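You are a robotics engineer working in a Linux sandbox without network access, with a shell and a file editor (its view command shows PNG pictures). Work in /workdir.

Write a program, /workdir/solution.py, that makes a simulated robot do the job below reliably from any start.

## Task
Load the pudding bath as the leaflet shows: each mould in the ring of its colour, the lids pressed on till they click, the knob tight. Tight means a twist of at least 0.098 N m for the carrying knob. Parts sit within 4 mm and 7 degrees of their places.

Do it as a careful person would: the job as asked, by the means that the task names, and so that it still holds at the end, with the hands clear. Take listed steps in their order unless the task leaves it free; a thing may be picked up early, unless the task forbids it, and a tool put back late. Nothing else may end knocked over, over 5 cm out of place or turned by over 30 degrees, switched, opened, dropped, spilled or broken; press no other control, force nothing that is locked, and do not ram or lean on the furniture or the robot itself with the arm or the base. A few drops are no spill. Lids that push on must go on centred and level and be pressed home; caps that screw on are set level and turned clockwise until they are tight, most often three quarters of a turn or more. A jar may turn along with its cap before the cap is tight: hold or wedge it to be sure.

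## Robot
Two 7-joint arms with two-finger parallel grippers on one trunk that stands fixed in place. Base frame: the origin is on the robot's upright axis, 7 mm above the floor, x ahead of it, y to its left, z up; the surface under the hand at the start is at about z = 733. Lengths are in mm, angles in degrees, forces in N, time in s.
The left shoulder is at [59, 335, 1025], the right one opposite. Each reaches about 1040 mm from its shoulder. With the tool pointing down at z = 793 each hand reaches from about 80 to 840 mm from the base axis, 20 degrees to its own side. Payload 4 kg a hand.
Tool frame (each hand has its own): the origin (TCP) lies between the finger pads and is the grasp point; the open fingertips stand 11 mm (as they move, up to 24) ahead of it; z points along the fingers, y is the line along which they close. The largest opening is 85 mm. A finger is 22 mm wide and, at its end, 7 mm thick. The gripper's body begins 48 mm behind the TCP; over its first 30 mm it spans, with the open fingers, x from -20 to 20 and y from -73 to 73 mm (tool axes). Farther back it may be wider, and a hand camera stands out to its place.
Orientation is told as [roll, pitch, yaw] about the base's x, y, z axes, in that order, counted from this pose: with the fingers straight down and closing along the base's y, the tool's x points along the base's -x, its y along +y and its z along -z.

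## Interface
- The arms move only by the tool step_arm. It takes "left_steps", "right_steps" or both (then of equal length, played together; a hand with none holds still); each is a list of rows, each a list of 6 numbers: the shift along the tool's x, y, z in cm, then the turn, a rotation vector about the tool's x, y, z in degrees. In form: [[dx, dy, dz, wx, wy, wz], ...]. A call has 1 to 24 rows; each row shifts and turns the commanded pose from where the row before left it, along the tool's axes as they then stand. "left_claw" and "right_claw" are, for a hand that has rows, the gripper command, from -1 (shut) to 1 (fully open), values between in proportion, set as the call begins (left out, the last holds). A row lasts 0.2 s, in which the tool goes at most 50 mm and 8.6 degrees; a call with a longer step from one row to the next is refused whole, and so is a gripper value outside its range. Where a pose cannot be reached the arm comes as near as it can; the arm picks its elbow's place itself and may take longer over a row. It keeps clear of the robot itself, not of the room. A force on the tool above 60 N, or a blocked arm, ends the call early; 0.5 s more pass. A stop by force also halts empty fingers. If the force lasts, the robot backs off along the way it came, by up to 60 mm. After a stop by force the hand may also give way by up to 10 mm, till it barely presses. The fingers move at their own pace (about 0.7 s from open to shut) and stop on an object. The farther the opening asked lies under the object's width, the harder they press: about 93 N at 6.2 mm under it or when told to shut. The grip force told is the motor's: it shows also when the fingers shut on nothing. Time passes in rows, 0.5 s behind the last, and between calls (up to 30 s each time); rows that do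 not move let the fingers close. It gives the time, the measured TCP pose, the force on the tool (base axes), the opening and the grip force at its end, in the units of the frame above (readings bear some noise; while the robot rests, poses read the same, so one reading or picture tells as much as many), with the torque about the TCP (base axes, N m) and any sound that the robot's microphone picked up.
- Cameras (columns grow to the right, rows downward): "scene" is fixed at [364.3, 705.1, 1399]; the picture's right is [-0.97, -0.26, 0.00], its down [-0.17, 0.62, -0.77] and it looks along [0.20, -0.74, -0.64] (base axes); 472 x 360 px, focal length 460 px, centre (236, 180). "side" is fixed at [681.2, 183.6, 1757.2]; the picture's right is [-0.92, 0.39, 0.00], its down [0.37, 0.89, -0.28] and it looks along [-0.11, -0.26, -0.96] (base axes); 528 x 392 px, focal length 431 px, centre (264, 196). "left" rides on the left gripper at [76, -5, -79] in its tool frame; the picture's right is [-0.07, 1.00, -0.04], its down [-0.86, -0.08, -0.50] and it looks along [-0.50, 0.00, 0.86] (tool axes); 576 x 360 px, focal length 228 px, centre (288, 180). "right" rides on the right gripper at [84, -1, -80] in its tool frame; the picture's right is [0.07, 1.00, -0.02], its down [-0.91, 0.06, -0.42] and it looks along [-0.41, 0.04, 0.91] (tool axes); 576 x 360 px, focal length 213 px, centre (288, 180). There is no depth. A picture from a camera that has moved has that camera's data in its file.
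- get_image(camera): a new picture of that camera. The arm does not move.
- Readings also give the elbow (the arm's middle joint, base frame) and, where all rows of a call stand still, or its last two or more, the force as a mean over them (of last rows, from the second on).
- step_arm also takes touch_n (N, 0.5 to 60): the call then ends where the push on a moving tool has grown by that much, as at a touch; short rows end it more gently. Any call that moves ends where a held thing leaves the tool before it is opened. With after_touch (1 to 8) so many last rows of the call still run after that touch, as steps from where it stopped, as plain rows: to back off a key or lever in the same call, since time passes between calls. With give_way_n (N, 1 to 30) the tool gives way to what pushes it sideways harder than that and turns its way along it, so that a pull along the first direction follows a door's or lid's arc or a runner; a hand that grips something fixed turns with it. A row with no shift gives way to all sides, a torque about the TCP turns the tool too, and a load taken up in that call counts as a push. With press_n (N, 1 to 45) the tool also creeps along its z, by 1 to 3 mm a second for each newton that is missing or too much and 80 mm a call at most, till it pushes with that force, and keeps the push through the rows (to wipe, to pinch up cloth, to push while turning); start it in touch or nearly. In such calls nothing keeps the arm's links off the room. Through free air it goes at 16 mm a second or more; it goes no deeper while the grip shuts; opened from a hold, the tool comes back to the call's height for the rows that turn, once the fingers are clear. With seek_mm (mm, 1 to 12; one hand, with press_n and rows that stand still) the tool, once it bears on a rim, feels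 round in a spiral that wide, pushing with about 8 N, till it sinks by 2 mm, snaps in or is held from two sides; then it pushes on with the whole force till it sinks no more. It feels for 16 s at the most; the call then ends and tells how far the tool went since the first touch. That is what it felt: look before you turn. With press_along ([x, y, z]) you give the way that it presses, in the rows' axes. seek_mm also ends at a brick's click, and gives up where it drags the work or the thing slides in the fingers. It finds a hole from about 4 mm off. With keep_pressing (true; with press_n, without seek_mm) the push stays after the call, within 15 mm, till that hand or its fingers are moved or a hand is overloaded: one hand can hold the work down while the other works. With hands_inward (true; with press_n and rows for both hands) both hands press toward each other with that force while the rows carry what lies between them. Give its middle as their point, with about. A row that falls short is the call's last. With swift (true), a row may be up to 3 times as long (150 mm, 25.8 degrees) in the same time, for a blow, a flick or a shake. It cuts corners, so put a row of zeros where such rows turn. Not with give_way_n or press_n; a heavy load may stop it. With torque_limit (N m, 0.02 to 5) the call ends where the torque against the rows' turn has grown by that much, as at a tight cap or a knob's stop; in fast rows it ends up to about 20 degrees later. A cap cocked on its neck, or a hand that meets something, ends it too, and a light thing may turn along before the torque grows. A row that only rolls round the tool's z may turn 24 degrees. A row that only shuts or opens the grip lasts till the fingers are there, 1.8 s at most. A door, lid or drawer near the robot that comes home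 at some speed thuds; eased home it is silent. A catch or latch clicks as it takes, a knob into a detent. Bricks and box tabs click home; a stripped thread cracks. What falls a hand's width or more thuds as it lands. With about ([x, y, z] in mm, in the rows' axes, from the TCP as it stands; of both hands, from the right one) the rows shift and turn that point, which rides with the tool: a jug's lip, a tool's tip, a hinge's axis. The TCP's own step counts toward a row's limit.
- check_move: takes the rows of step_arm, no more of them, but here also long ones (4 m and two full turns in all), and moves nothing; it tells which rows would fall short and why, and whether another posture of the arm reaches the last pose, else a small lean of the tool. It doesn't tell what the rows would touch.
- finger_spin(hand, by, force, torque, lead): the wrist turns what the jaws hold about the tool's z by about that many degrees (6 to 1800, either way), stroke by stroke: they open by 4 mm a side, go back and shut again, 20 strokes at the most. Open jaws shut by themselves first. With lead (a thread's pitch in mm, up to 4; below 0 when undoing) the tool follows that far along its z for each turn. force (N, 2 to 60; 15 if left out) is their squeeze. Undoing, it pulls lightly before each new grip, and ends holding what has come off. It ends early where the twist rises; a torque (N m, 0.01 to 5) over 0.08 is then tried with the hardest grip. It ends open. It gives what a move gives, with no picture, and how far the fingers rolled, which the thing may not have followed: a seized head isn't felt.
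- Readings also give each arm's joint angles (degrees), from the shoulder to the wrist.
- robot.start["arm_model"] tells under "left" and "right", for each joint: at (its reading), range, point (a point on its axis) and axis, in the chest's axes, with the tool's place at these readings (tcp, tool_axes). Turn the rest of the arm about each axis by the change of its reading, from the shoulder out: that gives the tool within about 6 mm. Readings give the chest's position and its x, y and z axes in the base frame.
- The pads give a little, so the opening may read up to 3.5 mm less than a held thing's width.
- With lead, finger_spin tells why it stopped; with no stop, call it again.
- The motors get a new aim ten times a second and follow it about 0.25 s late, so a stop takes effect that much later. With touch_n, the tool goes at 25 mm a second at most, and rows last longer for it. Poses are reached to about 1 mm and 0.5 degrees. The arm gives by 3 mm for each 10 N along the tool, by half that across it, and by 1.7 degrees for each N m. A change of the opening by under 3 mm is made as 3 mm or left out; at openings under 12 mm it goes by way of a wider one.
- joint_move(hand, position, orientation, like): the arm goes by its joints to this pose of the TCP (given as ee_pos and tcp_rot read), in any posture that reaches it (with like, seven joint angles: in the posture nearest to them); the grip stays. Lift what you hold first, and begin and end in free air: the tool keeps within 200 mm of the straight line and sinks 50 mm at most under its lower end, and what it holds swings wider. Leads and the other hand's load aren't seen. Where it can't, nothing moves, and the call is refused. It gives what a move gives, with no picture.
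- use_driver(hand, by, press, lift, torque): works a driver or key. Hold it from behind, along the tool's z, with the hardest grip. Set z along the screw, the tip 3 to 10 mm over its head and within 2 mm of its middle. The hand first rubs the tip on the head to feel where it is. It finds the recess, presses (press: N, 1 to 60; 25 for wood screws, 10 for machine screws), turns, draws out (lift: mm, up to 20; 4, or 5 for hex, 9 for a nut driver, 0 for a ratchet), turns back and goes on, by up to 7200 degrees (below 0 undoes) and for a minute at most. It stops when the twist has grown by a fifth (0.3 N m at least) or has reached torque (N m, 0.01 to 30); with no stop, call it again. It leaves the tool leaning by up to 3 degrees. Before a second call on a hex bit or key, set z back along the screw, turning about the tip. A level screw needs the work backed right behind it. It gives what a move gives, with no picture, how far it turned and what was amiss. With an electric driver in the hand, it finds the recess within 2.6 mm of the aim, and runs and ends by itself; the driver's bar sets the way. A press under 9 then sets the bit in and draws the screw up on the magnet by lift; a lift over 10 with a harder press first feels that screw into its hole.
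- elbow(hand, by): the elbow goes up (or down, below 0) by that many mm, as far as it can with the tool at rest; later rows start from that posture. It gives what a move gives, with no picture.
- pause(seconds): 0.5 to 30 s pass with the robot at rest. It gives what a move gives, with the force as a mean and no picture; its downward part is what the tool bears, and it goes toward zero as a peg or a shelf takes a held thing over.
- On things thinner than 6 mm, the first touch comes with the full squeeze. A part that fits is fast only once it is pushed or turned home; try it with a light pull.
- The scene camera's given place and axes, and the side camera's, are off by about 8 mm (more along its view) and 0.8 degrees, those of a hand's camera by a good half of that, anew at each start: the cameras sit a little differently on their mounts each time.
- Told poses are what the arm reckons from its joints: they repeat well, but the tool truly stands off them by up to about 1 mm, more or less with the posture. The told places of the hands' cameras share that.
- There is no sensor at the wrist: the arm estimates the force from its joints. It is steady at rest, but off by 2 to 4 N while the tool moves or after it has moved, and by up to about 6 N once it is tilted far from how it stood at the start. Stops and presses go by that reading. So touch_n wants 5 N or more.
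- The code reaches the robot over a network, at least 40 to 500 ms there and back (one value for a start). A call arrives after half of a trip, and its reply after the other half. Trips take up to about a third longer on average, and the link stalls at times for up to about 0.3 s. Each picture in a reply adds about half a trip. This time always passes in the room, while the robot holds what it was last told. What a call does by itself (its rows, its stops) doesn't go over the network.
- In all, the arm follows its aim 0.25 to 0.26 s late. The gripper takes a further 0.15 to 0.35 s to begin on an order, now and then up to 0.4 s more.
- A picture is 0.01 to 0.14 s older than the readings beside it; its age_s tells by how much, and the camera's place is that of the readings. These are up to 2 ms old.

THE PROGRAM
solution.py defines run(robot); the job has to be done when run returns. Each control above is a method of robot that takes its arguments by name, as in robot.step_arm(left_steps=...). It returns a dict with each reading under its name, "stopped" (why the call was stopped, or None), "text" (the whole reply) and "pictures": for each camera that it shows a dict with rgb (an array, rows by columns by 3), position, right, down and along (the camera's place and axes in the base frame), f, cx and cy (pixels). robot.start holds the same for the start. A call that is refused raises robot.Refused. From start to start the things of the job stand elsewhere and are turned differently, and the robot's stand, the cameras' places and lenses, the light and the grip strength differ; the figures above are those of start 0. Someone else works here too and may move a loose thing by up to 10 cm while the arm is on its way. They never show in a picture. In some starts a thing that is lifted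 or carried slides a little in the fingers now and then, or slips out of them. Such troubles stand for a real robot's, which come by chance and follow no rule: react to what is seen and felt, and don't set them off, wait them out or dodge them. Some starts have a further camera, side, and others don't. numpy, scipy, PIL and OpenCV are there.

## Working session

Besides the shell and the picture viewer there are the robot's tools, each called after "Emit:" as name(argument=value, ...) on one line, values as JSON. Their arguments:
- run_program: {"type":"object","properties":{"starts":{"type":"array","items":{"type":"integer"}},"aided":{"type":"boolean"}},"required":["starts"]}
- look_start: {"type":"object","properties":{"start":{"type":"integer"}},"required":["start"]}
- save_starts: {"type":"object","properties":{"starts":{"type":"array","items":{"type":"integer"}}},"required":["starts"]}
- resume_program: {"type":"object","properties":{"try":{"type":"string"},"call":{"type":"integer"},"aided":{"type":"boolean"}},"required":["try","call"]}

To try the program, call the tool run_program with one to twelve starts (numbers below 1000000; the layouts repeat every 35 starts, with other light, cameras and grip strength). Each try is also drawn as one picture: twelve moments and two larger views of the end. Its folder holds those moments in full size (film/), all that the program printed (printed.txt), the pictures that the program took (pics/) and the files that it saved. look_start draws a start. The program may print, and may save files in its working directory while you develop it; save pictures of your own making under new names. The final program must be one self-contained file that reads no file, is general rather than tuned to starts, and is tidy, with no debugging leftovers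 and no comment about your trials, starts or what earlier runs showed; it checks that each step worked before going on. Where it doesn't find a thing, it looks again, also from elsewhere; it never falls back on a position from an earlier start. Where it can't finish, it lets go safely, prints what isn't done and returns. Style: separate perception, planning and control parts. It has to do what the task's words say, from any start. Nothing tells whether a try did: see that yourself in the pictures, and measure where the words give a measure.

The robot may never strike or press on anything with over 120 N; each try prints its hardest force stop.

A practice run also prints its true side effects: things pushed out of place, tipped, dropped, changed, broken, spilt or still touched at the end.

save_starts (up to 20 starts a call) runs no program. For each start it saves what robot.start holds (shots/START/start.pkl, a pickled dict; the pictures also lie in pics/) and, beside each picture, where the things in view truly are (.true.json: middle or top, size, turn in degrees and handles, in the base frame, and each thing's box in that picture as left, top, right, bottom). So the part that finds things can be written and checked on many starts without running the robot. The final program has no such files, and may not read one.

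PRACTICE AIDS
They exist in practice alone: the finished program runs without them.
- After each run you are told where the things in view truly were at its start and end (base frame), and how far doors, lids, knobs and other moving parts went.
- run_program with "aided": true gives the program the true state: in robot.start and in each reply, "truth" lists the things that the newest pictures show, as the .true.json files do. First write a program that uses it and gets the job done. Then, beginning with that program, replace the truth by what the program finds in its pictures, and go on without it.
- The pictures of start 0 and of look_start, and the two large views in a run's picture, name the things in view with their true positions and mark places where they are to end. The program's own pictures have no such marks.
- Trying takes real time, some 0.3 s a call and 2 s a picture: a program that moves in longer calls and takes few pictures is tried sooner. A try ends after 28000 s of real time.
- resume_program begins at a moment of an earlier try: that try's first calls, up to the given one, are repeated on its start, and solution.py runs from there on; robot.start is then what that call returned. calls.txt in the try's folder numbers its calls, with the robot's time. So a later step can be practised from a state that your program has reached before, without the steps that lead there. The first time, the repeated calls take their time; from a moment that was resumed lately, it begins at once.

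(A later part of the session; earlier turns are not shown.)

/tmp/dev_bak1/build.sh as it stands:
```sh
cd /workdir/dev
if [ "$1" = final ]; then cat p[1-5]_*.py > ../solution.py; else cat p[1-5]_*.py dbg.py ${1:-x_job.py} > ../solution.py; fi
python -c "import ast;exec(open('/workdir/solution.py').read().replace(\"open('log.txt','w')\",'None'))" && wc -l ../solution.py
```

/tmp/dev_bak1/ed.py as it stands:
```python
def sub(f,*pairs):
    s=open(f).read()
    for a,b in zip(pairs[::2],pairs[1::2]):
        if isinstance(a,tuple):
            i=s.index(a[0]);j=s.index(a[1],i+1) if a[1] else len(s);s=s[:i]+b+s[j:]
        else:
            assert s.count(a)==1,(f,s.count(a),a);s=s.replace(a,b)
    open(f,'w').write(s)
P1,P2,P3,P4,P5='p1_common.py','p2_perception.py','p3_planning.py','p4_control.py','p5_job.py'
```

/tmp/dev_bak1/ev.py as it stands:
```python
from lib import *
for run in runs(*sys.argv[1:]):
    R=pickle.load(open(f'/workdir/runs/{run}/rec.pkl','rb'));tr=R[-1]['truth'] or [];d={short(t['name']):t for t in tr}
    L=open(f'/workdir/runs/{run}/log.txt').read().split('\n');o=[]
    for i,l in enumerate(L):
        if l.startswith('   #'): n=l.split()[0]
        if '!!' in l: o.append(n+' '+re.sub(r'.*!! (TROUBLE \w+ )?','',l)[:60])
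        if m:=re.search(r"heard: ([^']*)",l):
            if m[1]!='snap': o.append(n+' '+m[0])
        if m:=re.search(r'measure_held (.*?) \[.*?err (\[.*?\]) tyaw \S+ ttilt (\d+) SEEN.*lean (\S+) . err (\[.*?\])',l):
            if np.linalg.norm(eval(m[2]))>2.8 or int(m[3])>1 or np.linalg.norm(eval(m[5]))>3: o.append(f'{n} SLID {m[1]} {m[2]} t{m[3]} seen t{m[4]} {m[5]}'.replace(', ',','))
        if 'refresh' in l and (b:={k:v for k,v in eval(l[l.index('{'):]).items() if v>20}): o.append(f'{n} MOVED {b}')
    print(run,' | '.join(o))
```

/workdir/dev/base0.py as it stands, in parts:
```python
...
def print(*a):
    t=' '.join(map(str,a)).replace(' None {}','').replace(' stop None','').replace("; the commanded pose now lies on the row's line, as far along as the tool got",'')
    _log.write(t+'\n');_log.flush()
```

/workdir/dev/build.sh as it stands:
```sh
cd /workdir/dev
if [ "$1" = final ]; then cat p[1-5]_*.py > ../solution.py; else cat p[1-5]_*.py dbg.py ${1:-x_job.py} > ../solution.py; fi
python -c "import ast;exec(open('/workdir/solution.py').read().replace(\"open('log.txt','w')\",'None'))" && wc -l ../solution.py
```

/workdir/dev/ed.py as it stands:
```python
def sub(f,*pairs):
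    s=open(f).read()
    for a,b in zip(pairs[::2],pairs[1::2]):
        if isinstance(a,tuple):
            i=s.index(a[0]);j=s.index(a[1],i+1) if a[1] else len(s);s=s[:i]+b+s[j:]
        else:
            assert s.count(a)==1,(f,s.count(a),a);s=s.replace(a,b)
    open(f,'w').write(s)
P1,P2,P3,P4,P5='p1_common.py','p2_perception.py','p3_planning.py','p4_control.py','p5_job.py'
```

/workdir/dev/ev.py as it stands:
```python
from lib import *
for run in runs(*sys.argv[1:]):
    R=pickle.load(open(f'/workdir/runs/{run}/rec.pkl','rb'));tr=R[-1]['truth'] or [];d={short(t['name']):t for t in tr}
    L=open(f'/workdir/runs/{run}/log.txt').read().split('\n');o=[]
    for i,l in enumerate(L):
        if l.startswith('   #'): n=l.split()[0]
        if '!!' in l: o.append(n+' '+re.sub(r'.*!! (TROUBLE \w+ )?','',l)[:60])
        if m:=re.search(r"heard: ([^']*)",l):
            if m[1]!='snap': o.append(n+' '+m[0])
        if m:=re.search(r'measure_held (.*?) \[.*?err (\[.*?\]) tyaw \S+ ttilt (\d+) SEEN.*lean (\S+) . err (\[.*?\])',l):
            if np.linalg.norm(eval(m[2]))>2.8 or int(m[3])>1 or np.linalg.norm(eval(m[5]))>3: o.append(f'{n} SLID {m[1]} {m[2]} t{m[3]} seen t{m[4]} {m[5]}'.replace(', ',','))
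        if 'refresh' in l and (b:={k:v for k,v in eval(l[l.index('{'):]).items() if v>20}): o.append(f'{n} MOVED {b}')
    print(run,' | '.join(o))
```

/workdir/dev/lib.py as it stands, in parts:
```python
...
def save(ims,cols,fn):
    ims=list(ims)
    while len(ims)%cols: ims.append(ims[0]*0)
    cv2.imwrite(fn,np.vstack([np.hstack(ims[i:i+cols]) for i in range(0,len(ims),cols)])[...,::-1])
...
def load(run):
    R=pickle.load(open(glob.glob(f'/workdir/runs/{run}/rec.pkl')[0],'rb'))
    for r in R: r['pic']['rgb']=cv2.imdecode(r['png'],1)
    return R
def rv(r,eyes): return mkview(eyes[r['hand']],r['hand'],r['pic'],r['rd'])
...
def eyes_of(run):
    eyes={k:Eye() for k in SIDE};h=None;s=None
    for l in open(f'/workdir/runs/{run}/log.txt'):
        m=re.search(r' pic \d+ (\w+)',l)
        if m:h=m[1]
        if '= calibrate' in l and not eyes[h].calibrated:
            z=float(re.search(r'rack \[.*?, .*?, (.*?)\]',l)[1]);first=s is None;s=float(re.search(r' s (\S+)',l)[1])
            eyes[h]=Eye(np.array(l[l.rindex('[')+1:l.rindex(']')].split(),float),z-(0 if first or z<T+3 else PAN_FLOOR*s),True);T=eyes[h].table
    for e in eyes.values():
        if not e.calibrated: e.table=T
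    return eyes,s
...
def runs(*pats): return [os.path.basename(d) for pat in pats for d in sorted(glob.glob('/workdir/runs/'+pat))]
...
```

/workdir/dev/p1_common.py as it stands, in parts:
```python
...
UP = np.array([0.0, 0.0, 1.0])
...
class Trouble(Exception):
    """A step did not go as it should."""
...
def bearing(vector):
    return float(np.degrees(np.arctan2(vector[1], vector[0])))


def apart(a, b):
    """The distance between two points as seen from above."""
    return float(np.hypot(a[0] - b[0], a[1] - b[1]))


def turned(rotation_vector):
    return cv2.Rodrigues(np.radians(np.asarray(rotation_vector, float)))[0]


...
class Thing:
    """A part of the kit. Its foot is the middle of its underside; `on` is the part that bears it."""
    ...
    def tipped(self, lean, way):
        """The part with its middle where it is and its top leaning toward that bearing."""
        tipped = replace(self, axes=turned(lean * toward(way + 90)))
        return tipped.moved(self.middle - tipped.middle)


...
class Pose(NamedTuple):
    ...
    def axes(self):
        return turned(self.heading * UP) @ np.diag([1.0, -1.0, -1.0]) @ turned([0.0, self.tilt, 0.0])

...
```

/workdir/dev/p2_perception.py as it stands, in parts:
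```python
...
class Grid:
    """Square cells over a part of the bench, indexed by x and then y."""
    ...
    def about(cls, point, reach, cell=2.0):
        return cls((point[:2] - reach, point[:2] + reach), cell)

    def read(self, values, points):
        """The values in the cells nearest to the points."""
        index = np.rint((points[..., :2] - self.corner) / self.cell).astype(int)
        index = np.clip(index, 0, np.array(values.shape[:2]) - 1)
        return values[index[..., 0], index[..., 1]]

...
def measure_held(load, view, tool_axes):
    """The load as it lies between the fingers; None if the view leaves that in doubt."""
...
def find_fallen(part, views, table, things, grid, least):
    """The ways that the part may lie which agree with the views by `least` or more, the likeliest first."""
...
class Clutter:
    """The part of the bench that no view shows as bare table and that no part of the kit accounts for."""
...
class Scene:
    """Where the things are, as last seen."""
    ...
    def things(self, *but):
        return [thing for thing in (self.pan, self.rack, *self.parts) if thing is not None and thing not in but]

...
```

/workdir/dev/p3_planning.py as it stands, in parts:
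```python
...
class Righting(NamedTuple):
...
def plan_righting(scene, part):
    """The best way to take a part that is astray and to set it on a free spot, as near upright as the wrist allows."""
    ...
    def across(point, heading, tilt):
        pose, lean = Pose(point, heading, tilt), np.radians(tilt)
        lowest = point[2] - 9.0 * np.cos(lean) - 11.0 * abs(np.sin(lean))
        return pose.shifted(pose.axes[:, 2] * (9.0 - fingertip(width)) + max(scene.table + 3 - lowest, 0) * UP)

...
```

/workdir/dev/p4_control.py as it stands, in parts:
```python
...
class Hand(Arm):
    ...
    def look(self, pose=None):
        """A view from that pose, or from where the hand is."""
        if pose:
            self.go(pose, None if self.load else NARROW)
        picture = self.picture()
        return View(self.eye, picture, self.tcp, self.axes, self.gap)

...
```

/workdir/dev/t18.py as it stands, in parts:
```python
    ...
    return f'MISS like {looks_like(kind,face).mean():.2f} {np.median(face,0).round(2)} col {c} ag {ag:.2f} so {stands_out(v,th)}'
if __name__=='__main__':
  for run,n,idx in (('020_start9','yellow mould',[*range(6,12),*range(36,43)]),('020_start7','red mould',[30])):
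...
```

```bash
cd /workdir/dev && python ev.py '048*' | cut -c1-700; L=../runs/048_start66/log.txt; n=$(grep -n "DROP knob" $L | cut -d: -f1); tail -n +$n $L | grep -v "^   #\|^      " | cut -c1-330 | head -24; echo; L=../runs/048_start64/log.txt; n=$(grep -n "DROP lid" $L | cut -d: -f1); tail -n +$((n-2)) $L | head -4 | cut -c1-200; tail -n +$n $L | grep -v "^   #\|^      " | cut -c1-300 | head -14
```

```text
048_start61 #62 the rack slipped out of the fingers | #160 DROP yellow mould | #161 the yellow mould slipped out of the fingers | #298 MOVED {'lid': 98.9} | #377 DROP lid | #378 the lid slipped out of the fingers | #467 DROP knob | #468 the knob slipped out of the fingers | #514 RIGHT knob 178 l h37 t55 > h-29 t-35 c25 | #535 RIGHT knob 90 r h-25 t55 > h-44 t-35 c3
048_start64 #96 DROP red mould | #97 the red mould slipped out of the fingers | #144 RIGHT red mould 84 r h-56 t5 > h-37 t55 c18 | #221 MOVED {'blue mould': 55.6} | #280 DROP lid | #281 the lid slipped out of the fingers | #328 no hand can get at the fallen lid | #442 no lid is to be seen | #498 no lid is to be seen | #545 no lid is to be seen | #592 no lid is to be seen | #639 no hand can get at the fallen lid | #686 no lid is to be seen | #733 no hand can get at the fallen lid | #796 no lid is to be seen
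048_start65 #62 DROP rack | #63 the rack slipped out of the fingers | #107 SLID rack [1.1,-0.4,3.1] t1 seen t0.8 [1.3,-0.8,2.7] | #194 DROP blue mould | #195 the blue mould slipped out of the fingers | #241 RIGHT blue mould 85 l h90 t-25 > h43 t55 c5 | #288 DROP lid | #289 the lid slipped out of the fingers | #485 DROP knob | #486 the knob slipped out of the fingers
048_start66 #77 DROP rack | #78 the rack slipped out of the fingers | #124 SLID rack [0.5,-2.3,18.3] t13 seen t12.3 [-5.0,-8.6,18.2] | #198 DROP blue mould | #199 the blue mould slipped out of the fingers | #256 SLID blue mould [0.0,0.5,-0.9] t0 seen t0.3 [-1.4,-1.1,-2.5] | #292 MOVED {'lid': 63.9} | #299 DROP lid | #300 the lid slipped out of the fingers | #433 DROP knob | #434 the knob slipped out of the fingers | #481 MISS knob 150 | #489 SLID knob [-0.6,-0.3,12.7] t79 seen t0.3 [8.9,5.4,22.2] | #518 SLID knob [8.8,5.3,20.9] t78 seen t0.2 [0.2,-0.3,5.1] | #547 NONE knob [610.5, -20.0, 823.5] yaw -69.7 lean 0.0 | err [-3 | #547 NOSIT knob [610.5, -20.0, 823.5] yaw -69.7 lean 0.0 | err [- |
048_start67 #114 DROP yellow mould | #115 the yellow mould slipped out of the fingers | #291 DROP lid | #292 the lid slipped out of the fingers | #415 DROP knob | #416 the knob slipped out of the fingers | #463 RIGHT knob 177 l h-94 t-35 > h-94 t55 c25 | #485 RIGHT knob 88 l h-93 t-35 > h-94 t55 c4
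048_start68 #151 DROP blue mould | #152 the blue mould slipped out of the fingers | #257 SLID lid [-0.1,-0.4,-3.1] t0 seen t0.2 [0.3,-0.3,0.5] | #280 DROP lid | #281 the lid slipped out of the fingers | #328 RIGHT lid 57 r h113 t35 > h90 t-25 c7 | #417 DROP knob | #418 the knob slipped out of the fingers | #475 SLID knob [-0.7,-0.8,1.4] t2 seen t0.2 [-0.2,-0.9,-0.4]
048_start69 #62 DROP rack | #63 the rack slipped out of the fingers | #143 SLID red mould [-1.1,-0.2,-2.0] t0 seen t0.4 [-2.2,0.1,-2.5] | #161 SLID yellow mould [-1.3,0.7,2.6] t1 seen t0.3 [-0.8,-0.1,0.2] | #195 DROP blue mould | #196 the blue mould slipped out of the fingers | #241 RIGHT blue mould 65 r h-89 t-5 > h-30 t55 c9 | #267 MOVED {'blue mould': 60.5} | #325 DROP lid | #326 the lid slipped out of the fingers | #478 DROP knob | #479 the knob slipped out of the fingers | #524 RIGHT knob 94 l h-22 t-35 > h23 t55 c4
048_start90 #134 DROP green mould | #135 the green mould slipped out of the fingers | #182 RIGHT green mould 84 r h142 t-35 > h115 t45 c4 | #281 DROP lid | #282 the lid slipped out of the fingers | #445 DROP knob | #446 the knob slipped out of the fingers | #492 RIGHT knob 178 r h-23 t55 > h36 t-35 c25 | #514 RIGHT knob 86 l h37 t55 > h-44 t-35 c4
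!! DROP knob
!! TROUBLE set_knob the knob slipped out of the fingers
>> survey
  = measure pan [610.7, -20.4, 729.3] yaw -69.4 lean 0.0 | err [-0.3, -0.4, -0.7] tyaw -69 ttilt 0
  = measure rack [611.0, -20.3, 734.1] yaw -69.6 lean 0.0 | err [1.0, -0.3, -1.9] tyaw -70 ttilt 0
  = find_fallen ['knob [646.8, -197.6, 730.1] yaw -130.6 lean 5.1 | err [0.8, -1.6, 0.1] tyaw 146 ttilt 0', 'knob [645.3, -195.3, 763.0] yaw 24.8 lean 175.1 | err [-0.7, 0.7, 33.0] tyaw 146 ttilt 0', 'knob [810.6, -541.7, 743.2] yaw -127.5 lean 43.1 | err [164.6, -345.7, 13.2] tyaw 146 ttilt 0']
>> survey/inspect:knob
  = find_fallen ['knob [646.0, -197.8, 729.6] yaw -124.2 lean 5.9 | err [0.0, -1.8, -0.4] tyaw 146 ttilt 0']
  = survey 
>> set_knob
>> set_knob/approach:knob
!! MISS knob 150
  = refresh {'knob': 0.0}
  = approach Transfer(hand='right', tilt=0.0, pick_heading=np.float64(90.0), place_heading=np.float64(29.68917962616516), cost=np.float64(8.65674313552794)) knob [646.0, -196.0, 729.3] yaw 0.0 lean 0.0 | err [0.0, 0.0, -0.7] tyaw 146 ttilt 0
>> set_knob/look_down_on
  = measure rack [610.1, -20.0, 734.1] yaw -69.7 lean 0.0 | err [0.1, 0.0, -1.9] tyaw -70 ttilt 0
>> set_knob/set_down:knob
  = measure_held knob [609.4, -20.3, 845.7] yaw -60.3 lean 0.3 | err [-0.6, -0.3, 12.7] tyaw 111 ttilt 79 SEEN  -60.3 lean 0.3 | err [8.9, 5.4, 22.2] tyaw 111 ttilt 79
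  = set_down 16.9
>> set_knob/look_down_on
  = measure rack [610.5, -20.0, 734.1] yaw -69.7 lean 0.0 | err [0.5, -0.0, -1.9] tyaw -70 ttilt 0
>> set_knob/set_down:knob
  = measure_held knob [610.8, -19.7, 845.9] yaw -59.9 lean 0.2 | err [8.8, 5.3, 20.9] tyaw 110 ttilt 78 SEEN  -59.9 lean 0.2 | err [0.2, -0.3, 5.1] tyaw 110 ttilt 78
  = set_down 2.8

   #279 t510 r x2 [731.2, -197.3, 782.7] h10.1 t9.8 F [0.6, 1.6, 0.7] Mz -0.18 gap 15.20 50.50  
   #280 t512 r x7 [721.4, -143.4, 831.9] h10.1 t10.0 F [2.8, -0.6, -0.6] Mz -0.33 gap 15.20 50.60  
!! DROP lid
   #281 t514 r x2 [721.3, -143.6, 831.6] h10.1 t10.0 F [2.9, -0.6, -0.5] Mz -0.33 gap 29.60 0.10  
!! DROP lid
!! TROUBLE close_mould the lid slipped out of the fingers
>> survey
  = measure pan [673.5, 23.9, 745.6] yaw -81.3 lean 0.0 | err [-0.5, 0.9, -0.4] tyaw -81 ttilt 0
  = measure rack [674.3, 22.5, 751.3] yaw -81.9 lean 0.0 | err [0.3, 0.5, -0.7] tyaw -82 ttilt 0
  = find_fallen ['lid [724.3, -136.4, 770.8] yaw 13.3 lean 59.4 | err [-5.7, 9.6, 34.8] tyaw -117 ttilt 60']
>> survey/inspect:lid
  = find_fallen ['lid [724.6, -136.3, 770.8] yaw 7.2 lean 60.0 | err [-5.4, 9.7, 34.8] tyaw -117 ttilt 60']
  = survey 
>> stand_up:lid
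!! TROUBLE plan_righting no hand can get at the fallen lid
>> survey
  = measure pan [673.7, 24.1, 745.6] yaw -81.3 lean 0.0 | err [-0.3, 1.1, -0.4] tyaw -81 ttilt 0
  = measure rack [674.6, 22.8, 751.3] yaw -81.9 lean 0.0 | err [0.6, 0.8, -0.7] tyaw -82 ttilt 0
```

```bash
cd /workdir/dev && L=../runs/048_start66/log.txt; sed -n '/#480 /,/#490 /p' $L | grep "^   #" | cut -c1-190; cat > v7.py <<'EOF'
from lib import *
R=load('048_start66');ims=[r['pic']['rgb'] for r in R if 480<=r['n']<=490]
R=load('048_start64');ims+=[r['pic']['rgb'] for r in R if 321<=r['n']<=328][:3]
save([cv2.resize(i,(480,300),interpolation=cv2.INTER_AREA) for i in ims],3,'a.png')
EOF
python v7.py
```

```text
   #480 t938 r x13 [646.9, -196.6, 812.7] h89.8 t-0.2 F [0.0, 0.2, 1.7] Mz 0.06 gap 46.30 0.10  
   #481 pic 150 right 
   #482 t940 r x5 [645.9, -196.3, 804.2] h89.8 t-0.2 F [-0.4, 0.0, -1.2] Mz 0.10 gap 46.30 0.00 {'touch_n': 6.0} 
   #483 t944 r x14 [645.9, -195.9, 765.6] h89.8 t-0.1 F [1.0, 1.8, 0.5] Mz 0.01 gap 46.30 0.00 {'touch_n': 6.0} 
   #484 t945 r x4 [645.8, -195.9, 759.9] h89.8 t-0.1 F [0.1, 0.4, 0.9] Mz 0.15 gap 46.30 0.00 {'touch_n': 6.0} 
   #485 t947 r x2 [645.8, -195.9, 760.2] h89.8 t-0.1 F [0.3, 0.4, 1.4] Mz 0.15 gap 30.40 28.40  
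   #486 t951 r x18 [567.7, -44.7, 876.8] h30.0 t-0.1 F [1.2, 0.6, -2.2] Mz 0.05 gap 30.40 28.00  
   #487 pic 151 right 
   #488 t954 r x4 [609.4, -20.4, 876.6] h29.5 t0.2 F [-0.2, 0.7, 1.5] Mz 0.14 gap 29.90 28.30  
   #489 pic 152 right 
   #490 t956 r x3 [601.2, -26.1, 862.1] h29.5 t-0.2 F [0.3, 0.9, 0.7] Mz 0.22 gap 29.90 27.90  
```

View /workdir/dev/a.png

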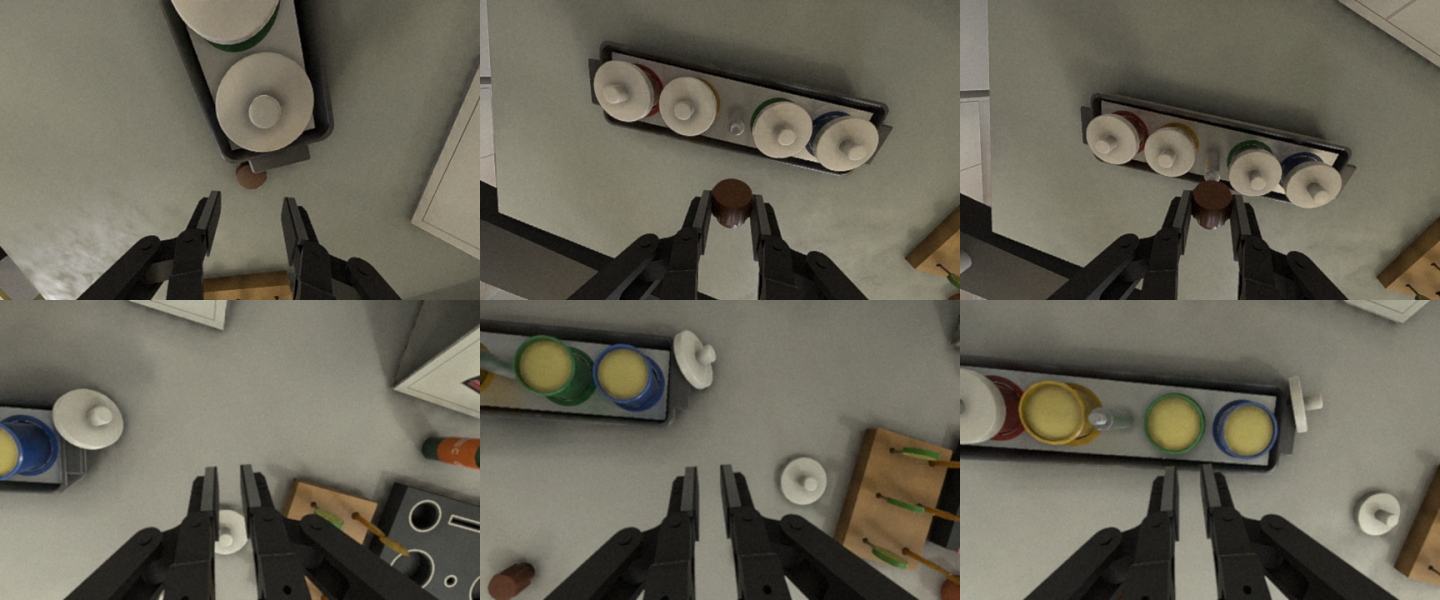

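```bash
cd /workdir/dev && sed -n '/^def measure_held/,/^def calibrate/p' p2_perception.py; sed -n '/^class Righting/,$p;/^Righting/p' p3_planning.py | sed -n '1,12p'; sed -n '/^def plan_righting/,/^def plan_[a-z]*(/p' p3_planning.py | head -75; grep -n "^def \|^class " p3_planning.py | cut -d'(' -f1 | tr '\n' ' '
```

```text
def measure_held(load, view, tool_axes):
    """The load as it lies between the fingers; None if the view leaves that in doubt."""
    x, y, z = tool_axes.T
    turns = {"rack": [y, load.axes[:, 2]], "mould": [y]}.get(load.kind, [])
    freedom = np.array([[*way, 0, 0, 0] for way in (x, y, z)] + [[0, 0, 0, *axis] for axis in turns])
    others = [load] if load.kind == "rack" else []
    trials = [fit(load.moved(-sunk * UP), [view], freedom, others, (6.0 if others else 3.0, 2.5, 1.2)) for sunk in (-4, 0, 4, 8)]
    seen, agreement = max(trials, key=lambda trial: trial[1] - 0.01 * np.linalg.norm(trial[0].foot - load.foot))
    return seen if agreement > 0.6 else None


def calibrate(eye, rack, views, others, sized):
class Righting(NamedTuple):
    hand: str
    width: float
    pick: Pose
    place: Pose
    cost: float


def width_of(thing):
    return HOLDS[thing.kind].width * thing.scale


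def plan_righting(scene, part):
    """The best way to take a part that is astray and to set it on a free spot, as near upright as the wrist allows."""
    hold, others, plans = HOLDS[part.kind], scene.things(part), []
    width, height = np.array(SIDE_HOLDS[part.kind] if part.lean > 60 else hold[:2]) * part.scale
    askew = 31.0 if part.kind == "lid" else 56.0

    def across(point, heading, tilt):
        pose, lean = Pose(point, heading, tilt), np.radians(tilt)
        lowest = point[2] - 9.0 * np.cos(lean) - 11.0 * abs(np.sin(lean))
        return pose.shifted(pose.axes[:, 2] * (9.0 - fingertip(width)) + max(scene.table + 3 - lowest, 0) * UP)

    def pick_pose(heading, tilt):
        if part.lean > 60:
            return across(part.foot + height * part.axes[:, 2], heading, tilt)
        upright, pose = grasp_pose(replace(part, axes=np.eye(3)), heading, tilt - part.slant(heading)), Pose(part.foot, heading, tilt)
        return pose.shifted(pose.axes @ ((upright.tcp - part.foot) @ upright.axes))

    def rated(hand, poses, gap):
        poses = [pose for pose in poses if bends_well(hand, pose)]
        return poses, pose_costs(scene, hand, poses, gap, others, 60.0) + [(pose.tilt / 40 - 0.25) ** 2 for pose in poses]

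    for hand in SIDE:
        headings = [heading for heading in outward(hand, part.foot) + HEADINGS[2:-2]
                    if abs(part.axes[:, 2] @ toward(heading + 90)) < (0.09 if part.lean > 30 else 0.2)]
        picks, pick_costs = rated(hand, [pick_pose(heading, tilt) for heading in headings for tilt in STEEP_TILTS
                                         if part.lean > 60 or abs(tilt - part.slant(heading)) < askew], width + 16)
        for spot in free_spots(scene, part)[:5] if picks else ():
            places, place_costs = rated(hand, [across(spot.foot + 25 * UP, heading, tilt) for tilt in STEEP_TILTS
                                               for heading in outward(hand, spot.foot) + HEADINGS[4:-4:3]], width + 10)
            for (pick, pick_cost), (place, place_cost) in itertools.product(zip(picks, pick_costs), zip(places, place_costs)):
                lean = abs(wrap(part.slant(pick.heading) + place.tilt - pick.tilt))
                cost = pick_cost + place_cost + lean / 4 + abs(place.heading - pick.heading) / 300
                plans.append(Righting(hand, width, pick, place, cost + apart(spot.foot, part.foot) / 400))
    if not any(np.isfinite(plan.cost) for plan in plans):
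        raise Trouble(f"no hand can get at the fallen {part.name}")
    return min(plans, key=lambda plan: plan.cost)


def passing_height(scene, way, points, load=None):
    """The lowest TCP height at which points that ride with the tool pass over everything along the way."""
    poses = [a.blend(b, share).at_height(0.0) for a, b in zip(way, way[1:])
             for share in np.linspace(0, 1, int(max(apart(a.tcp, b.tcp) / 12, apart(a[1:], b[1:]) / 6)) + 2)]
    swept = np.concatenate([pose.tcp + points @ pose.axes.T for pose in poses])
    ground = np.full(len(swept), scene.table + 1.3 * CLUTTER_HEIGHT)
    if scene.clutter:
        ground = scene.table + CLUTTER_HEIGHT * (scene.clutter.distance_of(swept) < PASSING)
    for thing in scene.things(load):
        for beside, top in columns(swept, thing):
            ground = np.where(beside < PASSING, np.maximum(ground, top), ground)
    return float((ground - swept[:, 2]).max() + PASSING)


def route(scene, hand, start, goal, gap, load=None):
    """Poses that lead from start to goal over whatever lies between. A rack is turned only over its goal."""
    points, way = hand_points(gap), [start, goal]
    if load:
        points = np.concatenate([points, (underside(load) - start.tcp) @ start.axes])
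        if load.kind == "rack" and abs(goal.heading - start.heading) > 40:
            way.insert(1, goal._replace(heading=start.heading))
    height = passing_height(scene, way, points, load)
    if not load:
        height = max(height, scene.table + 110)
    way = [pose.at_height(max(height, pose.tcp[2])) for pose in way]
    return [drawn_in(hand, a.blend(b, share)) for a, b in zip(way, way[1:]) for share in np.linspace(0, 1, 9)] + [goal]


def viewpoint(hand, target, heading, tilt, height, beyond):
    """The pose that holds the camera `height` over the target and `beyond` past it, or the nearest in reach."""
    pose = Pose(target + height * UP + beyond * toward(heading), heading, tilt)
    return drawn_in(hand, pose.shifted(-pose.axes @ CAMERA))


def close_viewpoint(scene, hand, target, heading, tilt, gap, hanging=0.0):
    """A low viewpoint nearly straight over the target, with room for a load that hangs so far under the fingers."""
    pose = viewpoint(hand, target, heading, tilt, 175.0, 30.0 - tilt - 3.5 * max(tilt - TILTS[-1], 0))
18:class Hold 38:class Transfer 46:class Righting 54:def width_of 58:def pose_on 65:def grasp_pose 70:def poke_pose 76:def setting_pose 85:def wrist_of 90:def reaches 94:def bends_well 105:def drawn_in 112:def hand_points 121:def underside 129:def pose_costs 144:def plan_transfer 175:def first_transfer 184:def plan_reach 197:def plan_strokes 212:def free_spots 223:def plan_righting 261:def passing_height 275:def route 289:def viewpoint 295:def close_viewpoint 303:def survey_viewpoints 311:def inspection_viewpoints 319:def calibration_viewpoints 329:def overview 334:def rest_pose 
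```

```bash
cd /workdir/dev && sed -n '/    def set_down/,/    def poke/p' p4_control.py | head -120
```

```text
    def set_down(self, goal, heading):
        """Lowers the load to its goal until it bears. Returns how far over the goal it stopped."""
        over = (HOLDS[goal.kind].entry * goal.scale if goal.on else 0.0) + 6.0
        self.go(setting_pose(self.pose, self.load, goal, heading).shifted((over + 13) * UP))
        self.watch_load()
        self.follow([setting_pose(self.pose, self.load, goal, heading).shifted((over + 8) * UP)])
        if not self.descend(self.tcp + goal.foot - self.load.foot, (over + 3, over - 2, -16)):
            raise Trouble(f"the {goal.name} found nothing to rest on")
        if goal.on and goal.kind == "knob" and self.load.foot[2] > goal.foot[2] + 1.8:
            self.feel_for_hole()
        return self.load.foot[2] - goal.foot[2]

    def let_go(self, part):
        """Opens the fingers and lifts them clear of the part."""
        self.load = None
        self.set_gap(self.gap + 10)
        self.follow([self.pose.at_height(part.top + 14 + fingertip(0.0))], pace=0.4)

    def leave(self, place):
        """Lets go of the load, which stands at that place."""
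        part = self.load
        self.scene.move(part, place)
        self.let_go(part)

    def lay_down(self, pose):
        """Lowers the load toward that pose until it bears, and leaves it to settle as it will."""
        part = self.load
        self.go(pose.shifted(30 * UP))
        self.descend(pose.tcp, (15, -25))
        self.let_go(part)
        self.scene.lose(part)

    def free(self):
        """Puts back what the hand carries, or lets go of what it has hold of, and lifts the fingers clear."""
        if self.load:
            self.lay_down(self._source)
        elif self.grips(self.gap):
            self.set_gap(self.gap + NARROW)
        heights = np.arange(self.tcp[2] + 20, self.scene.table + 200, 20)
        if len(heights):
            self.follow([drawn_in(self.hand, self.pose.at_height(z)) for z in heights], pace=0.4)

    def swing(self, knob, heading, sink=0.0, **options):
        """Goes round the knob's axis to that heading, sinking by so much. Returns whether it was stopped."""
        start = self.pose
        shares = np.linspace(0, 1, int(abs(heading - start.heading) / 15) + 2)[1:]
        return self.follow([grasp_pose(knob, start.heading + share * (heading - start.heading), start.tilt)
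                            .shifted(-share * sink * UP) for share in shares], **options)

    def wind_back(self, knob, heading):
        self.set_gap(width_of(knob) + 10)
        self.swing(knob, heading)

    def wring(self, twist, most):
        """Grips hard, turns clockwise by single degrees (`most` at the most) until it feels that twist, and lets go.

        Returns how far the torque fell on letting go. That is free of the drift which it has while the arm moves.
        """
        rest = self.twist
        self.set_gap(0.0)
        for _ in range(most):
            self.shift(np.zeros(3), -1.0)
            if self.twist > rest + twist:
                break
        held = self.twist
        self.set_gap(self.gap + 10)
        return held - self.twist
```

```bash
cd /workdir/dev; sed -n 5,36p p3_planning.py; sed -n '/^def bends_well/,/^def drawn_in/p;/^def pose_costs/,/^def plan_transfer/p' p3_planning.py; sed -n '/    def slant/,+4p' p1_common.py; sed -n '/    def watch_load/,/^$/p' p4_control.py; cat > t38.py <<'EOF'
from lib import *
def scene_at(run,after):
    L=open(f'/workdir/runs/{run}/log.txt').read();L=L[L.index(after):];L=L[L.index('= survey'):].split('\n')[1:]
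    eyes,s=eyes_of(run);sc=Scene();sc.table=eyes['right'].table
    for l in itertools.takewhile(lambda l:l.startswith('      '),L):
        m=re.match(r'\s+(.*?) (\[.*?\]) yaw (\S+) lean (\S+)',l);n=m[1].split()
        t=Thing(n[-1],np.array(eval(m[2])),s,turned(float(m[3])*UP),n[0] if len(n)>1 else '')
        if t.kind in('pan','rack'): setattr(sc,t.kind,t)
        elif float(m[4])>8: astray=t
        else: sc.parts.append(t)
    return sc,astray,eyes
if __name__=='__main__':
    run='048_start64';sc,lid,eyes=scene_at(run,'DROP lid');R=load(run)
    sc.clutter=Clutter([rv(r,eyes) for r in R if 282<r['n']<318],sc.table,sc.things()+[lid])
    lid=find_fallen(lid,[rv(r,eyes) for r in R if 321<=r['n']<=328],sc.table,sc.things(),Grid.about(lid.foot,60.),.6)[0];sc.parts.append(lid);lid.astray=True
    print(lid.lean,bearing(lid.axes[:,2]))
    pc=pose_costs
    import lib
    def f(sc,h,poses,*a):
        c=pc(sc,h,poses,*a)
        if len(poses)<25: print('  ',h,[(round(p.heading),round(p.tilt),round(float(x),0)) for p,x in zip(poses,c)])
        return c
    lib.pose_costs=f
    for lean in (58,62):
        l=lid.tipped(lean,bearing(lid.axes[:,2]));sc.parts[-1]=l
        try: print(lean,plan_righting(sc,l))
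        except Trouble as e: print(lean,e)
EOF
python t38.py | cut -c1-420
```

```text
UPPER_ARM, FOREARM, WRIST_BEHIND, ARM_REACH = 422.0, 314.5, 309.5, 722.0
HEADINGS = np.arange(-130.0, 131.0, 10.0)  # what the wrist allows, counted from straight away from the shoulder
TILTS = (0.0, 5.0, 10.0, 15.0, 20.0, 24.0, 28.0)
FAR_TILTS = (32.0, 36.0, 40.0, 45.0, 50.0)  # for parts that are out of reach otherwise
STEEP_TILTS = np.arange(-35.0, 56.0, 10.0)
CAMERA = np.array([80.0, 0.0, -80.0])  # in the tool frame
BODY_BOXES = [((-42, 42), (-42, 42), (-130, -66)), ((42, 102), (-22, 22), (-125, -62)), ((-62, -42), (-22, 22), (-130, -78)),
              ((-45, 45), (-45, 45), (-190, -160))]
CLUTTER_HEIGHT = 100.0
PASSING = 12.0  # the room left beside and over things in passing
NARROW = 14.0  # the opening of an idle hand


class Hold(NamedTuple):
    """How a kind of part is held, in nominal measures over its foot."""
    width: float
    height: float  # where the tool's axis crosses the part's
    lowest: float  # how far down the fingers reach
    squeeze: float  # how far under the width the jaws are driven
    margin: float  # how much wider the jaws are as they come down
    entry: float  # how deep it goes into or over its base


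HOLDS = {
    "rack": Hold(2 * POST_RADIUS, 60.0, 43.0, 20.0, 22.0, PAN_TOP - PAN_FLOOR),
    "mould": Hold(2 * MOULD_RADIUS - 0.5, MOULD_TOP - 2, MOULD_TOP - 16, 3.0, 16.0, PLATE_TOP - MOULD_SEAT),
    "lid": Hold(2 * STEM_RADIUS, 19.5, LID_DECK + 2.5, 20.0, 18.0, MOULD_TOP - LID_SEAT),
    "knob": Hold(2 * KNOB_RADIUS + 1, 19.0, KNOB_COLLAR, 6.0, 16.0, STUD_TOP - POST_TOP - THREAD_LENGTH),
}
# Parts that lie on their side or upside down are taken across their bodies: (width, height).
SIDE_HOLDS = {"mould": (49.5, 32.0), "lid": (2 * LID_RADIUS, LID_DECK / 2), "knob": (2 * KNOB_RADIUS + 1, 17.0)}

def bends_well(hand, pose):
    """Whether, with the elbow up, the wrist is bent downward, within its range and not close to the shoulder."""
    wrist = wrist_of(hand, pose)
    span, out = np.linalg.norm(wrist), toward(bearing(wrist))
    if span > ARM_REACH or wrist @ out < 270:
        return False
    slope = np.arcsin(wrist[2] / span) - np.arccos((span ** 2 + FOREARM ** 2 - UPPER_ARM ** 2) / (2 * span * FOREARM))
    forearm, under = np.cos(slope) * out + np.sin(slope) * UP, np.sin(slope) * out - np.cos(slope) * UP
    return pose.axes[:, 2] @ under > 0.15 and pose.axes[:, 2] @ forearm > -0.3


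def drawn_in(hand, pose):
def pose_costs(scene, hand, poses, gap, things, lift):
    """What speaks against each pose: nearness to things and clutter, a wound wrist. Infinite if it cannot be taken."""
    costs = np.full(len(poses), np.inf)
    able = [i for i, pose in enumerate(poses) if reaches(hand, pose, pose.shifted(lift * UP))]
    if able:
        shape = hand_points(gap)
        points = np.stack([poses[i].tcp + shape @ poses[i].axes.T for i in able])
        room = clearance(points, [thing for thing in things if apart(thing.foot, poses[0].tcp) < 300])
        over_clutter = np.maximum(10 - scene.clutter.distance_of(points).min(axis=1), 0)
        wound = np.array([abs(poses[i].heading - outward(hand, poses[i].tcp)) for i in able])
        costs[able] = np.where((room > 1.5) & (wound < 140),
                               (np.maximum(13 - room, 0) / 4) ** 2 + over_clutter / 15 + wound / 200, np.inf)
    return costs


def plan_transfer(scene, thing, goal):
    def slant(self, heading):
        """How far its top leans away from that bearing."""
        return float(np.degrees(np.arctan2(-self.axes[:, 2] @ toward(heading), self.axes[2, 2])))

    def discs(self):
    def watch_load(self):
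        """Looks whether the load has slid in the fingers, and notes how it lies now."""
        load = self.load
        seen = measure_held(load, self.look(), self.axes) or load
        if load.kind == "rack" or apart(seen.foot, load.foot) > 4 or seen.lean > 2.5:
            self._note_lie(seen)
        elif abs(seen.foot[2] - load.foot[2]) > 2.5:
            self._note_lie(load.moved((seen.foot - load.foot) * UP))

59.97381432602759 -63.33438286700229
   left []
   right []
58 no hand can get at the fallen lid
   left [(-65, 25, inf), (-65, 35, inf), (-65, 45, inf)]
   right [(-63, -15, inf), (-63, -5, 6.0), (-63, 5, 5.0), (-63, 15, inf), (-63, 25, inf), (-63, 35, inf), (-63, 45, inf), (-63, 55, inf), (117, -35, inf), (117, -25, inf), (117, -15, inf), (117, -5, 5.0), (117, 5, 6.0), (117, 15, inf)]
62 Righting(hand='right', width=np.float64(55.2476), pick=Pose(tcp=array([ 726.61086284, -140.32718479,  783.86686073]), heading=np.float64(-63.36525609383611), tilt=np.float64(-5.0)), place=Pose(tcp=array([ 503.21115458, -164.32268401,  777.27835122]), heading=np.float64(-39.904768808095184), tilt=np.float64(55.0)), cost=np.float64(8.451041059396676))
```

```bash
cd /workdir/dev && cat > e.py <<'EOF'
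from ed import *
sub(P3,'''def plan_righting(scene, part):
    """The best way to take a part that is astray and to set it on a free spot, as near upright as the wrist allows."""
''','''def rightings(scene, part, by_body):
    """The ways to take a part that is astray, across its body or by its usual hold, and to set it on a free spot."""
''',
'''SIDE_HOLDS[part.kind] if part.lean > 60 else hold[:2]''','''SIDE_HOLDS[part.kind] if by_body else hold[:2]''',
'''        if part.lean > 60:
            return across(''','''        if by_body:
            return across(''',
'''if part.lean > 60 or abs(tilt''','''if by_body or abs(tilt''',
'''    if not any(np.isfinite(plan.cost) for plan in plans):
        raise Trouble(f"no hand can get at the fallen {part.name}")
    return min(plans, key=lambda plan: plan.cost)
''','''    return [plan for plan in plans if np.isfinite(plan.cost)]


def plan_righting(scene, part):
    """The best way to set a part that is astray as near upright as the wrist allows."""
    plans = (part.lean <= 60 and rightings(scene, part, by_body=False)) or rightings(scene, part, by_body=True)
    if not plans:
        raise Trouble(f"no hand can get at the fallen {part.name}")
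    return min(plans, key=lambda plan: plan.cost)
''')
EOF
python e.py; python t38.py | grep "^5\|^6" | cut -c1-200; cat > t39.py <<'EOF'
from lib import *
D={}
for run in runs('0[2-4]*'):
    f=f'/workdir/runs/{run}/log.txt'
    if not os.path.exists(f): continue
    for l in open(f):
        if m:=re.search(r'measure_held (.*?) \[.*?err (\[.*?\]) tyaw \S+ ttilt (\d+) SEEN(.*)',l):
            k=m[1].split()[-1];e=re.search(r'err (\[.*?\])',m[4])
            D.setdefault(k,[]).append((round(apart(eval(m[2]),eval(e[1])),1) if e else -1,int(m[3]),run))
for k,v in D.items():
    print(k,len(v),'none',sum(x[0]<0 for x in v),'largest',sorted(v)[-6:],'tilted',[x for x in v if x[1]>8][:8])
EOF
python t39.py
```

```text
59.97381432602759 -63.33438286700229
58 Righting(hand='right', width=np.float64(55.2476), pick=Pose(tcp=array([ 726.73501834, -140.57567357,  783.38573329]), heading=np.float64(-63.399761172424064), tilt=np.float64(-5.0)), place=Pose(tcp
62 Righting(hand='right', width=np.float64(55.2476), pick=Pose(tcp=array([ 726.61086284, -140.32718479,  783.86686073]), heading=np.float64(-63.36525609383611), tilt=np.float64(-5.0)), place=Pose(tcp=
rack 122 none 0 largest [(1.3, 1, '048_start67'), (1.5, 0, '031_start108'), (1.8, 2, '033_start121'), (5.3, 7, '033_start118'), (8.4, 13, '048_start66'), (9.6, 12, '033_start120')] tilted [(9.6, 12, '033_start120'), (8.4, 13, '048_start66')]
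mould 290 none 0 largest [(2.7, 1, '043_start213'), (3.1, 0, '043_start187'), (3.3, 0, '043_start189'), (3.3, 1, '043_start180'), (3.5, 0, '043_start213'), (4.1, 0, '043_start190')] tilted []
lid 297 none 0 largest [(1.1, 0, '029_start82'), (1.1, 0, '029_start82'), (1.1, 0, '031_start107'), (1.1, 1, '043_start187'), (1.2, 0, '021_start44'), (1.2, 0, '043_start180')] tilted []
knob 71 none 0 largest [(2.2, 0, '021_start51'), (2.2, 0, '031_start107'), (2.4, 1, '020_start14'), (2.6, 0, '042_start178'), (10.3, 78, '048_start66'), (11.1, 79, '048_start66')] tilted [(11.1, 79, '048_start66'), (10.3, 78, '048_start66')]
```

```bash
cd /workdir/dev && cat > e.py <<'EOF'
from ed import *
sub(P4,'''        seen = measure_held(load, self.look(), self.axes) or load
''','''        seen = measure_held(load, self.look(), self.axes) or load
        if load.kind in ("lid", "knob") and apart(seen.foot, load.foot) > 7:
            raise Trouble(f"the {load.name} has turned in the fingers")
''')
EOF
python e.py; sh build.sh x_drop2.py
```

```text
2048 ../solution.py
```

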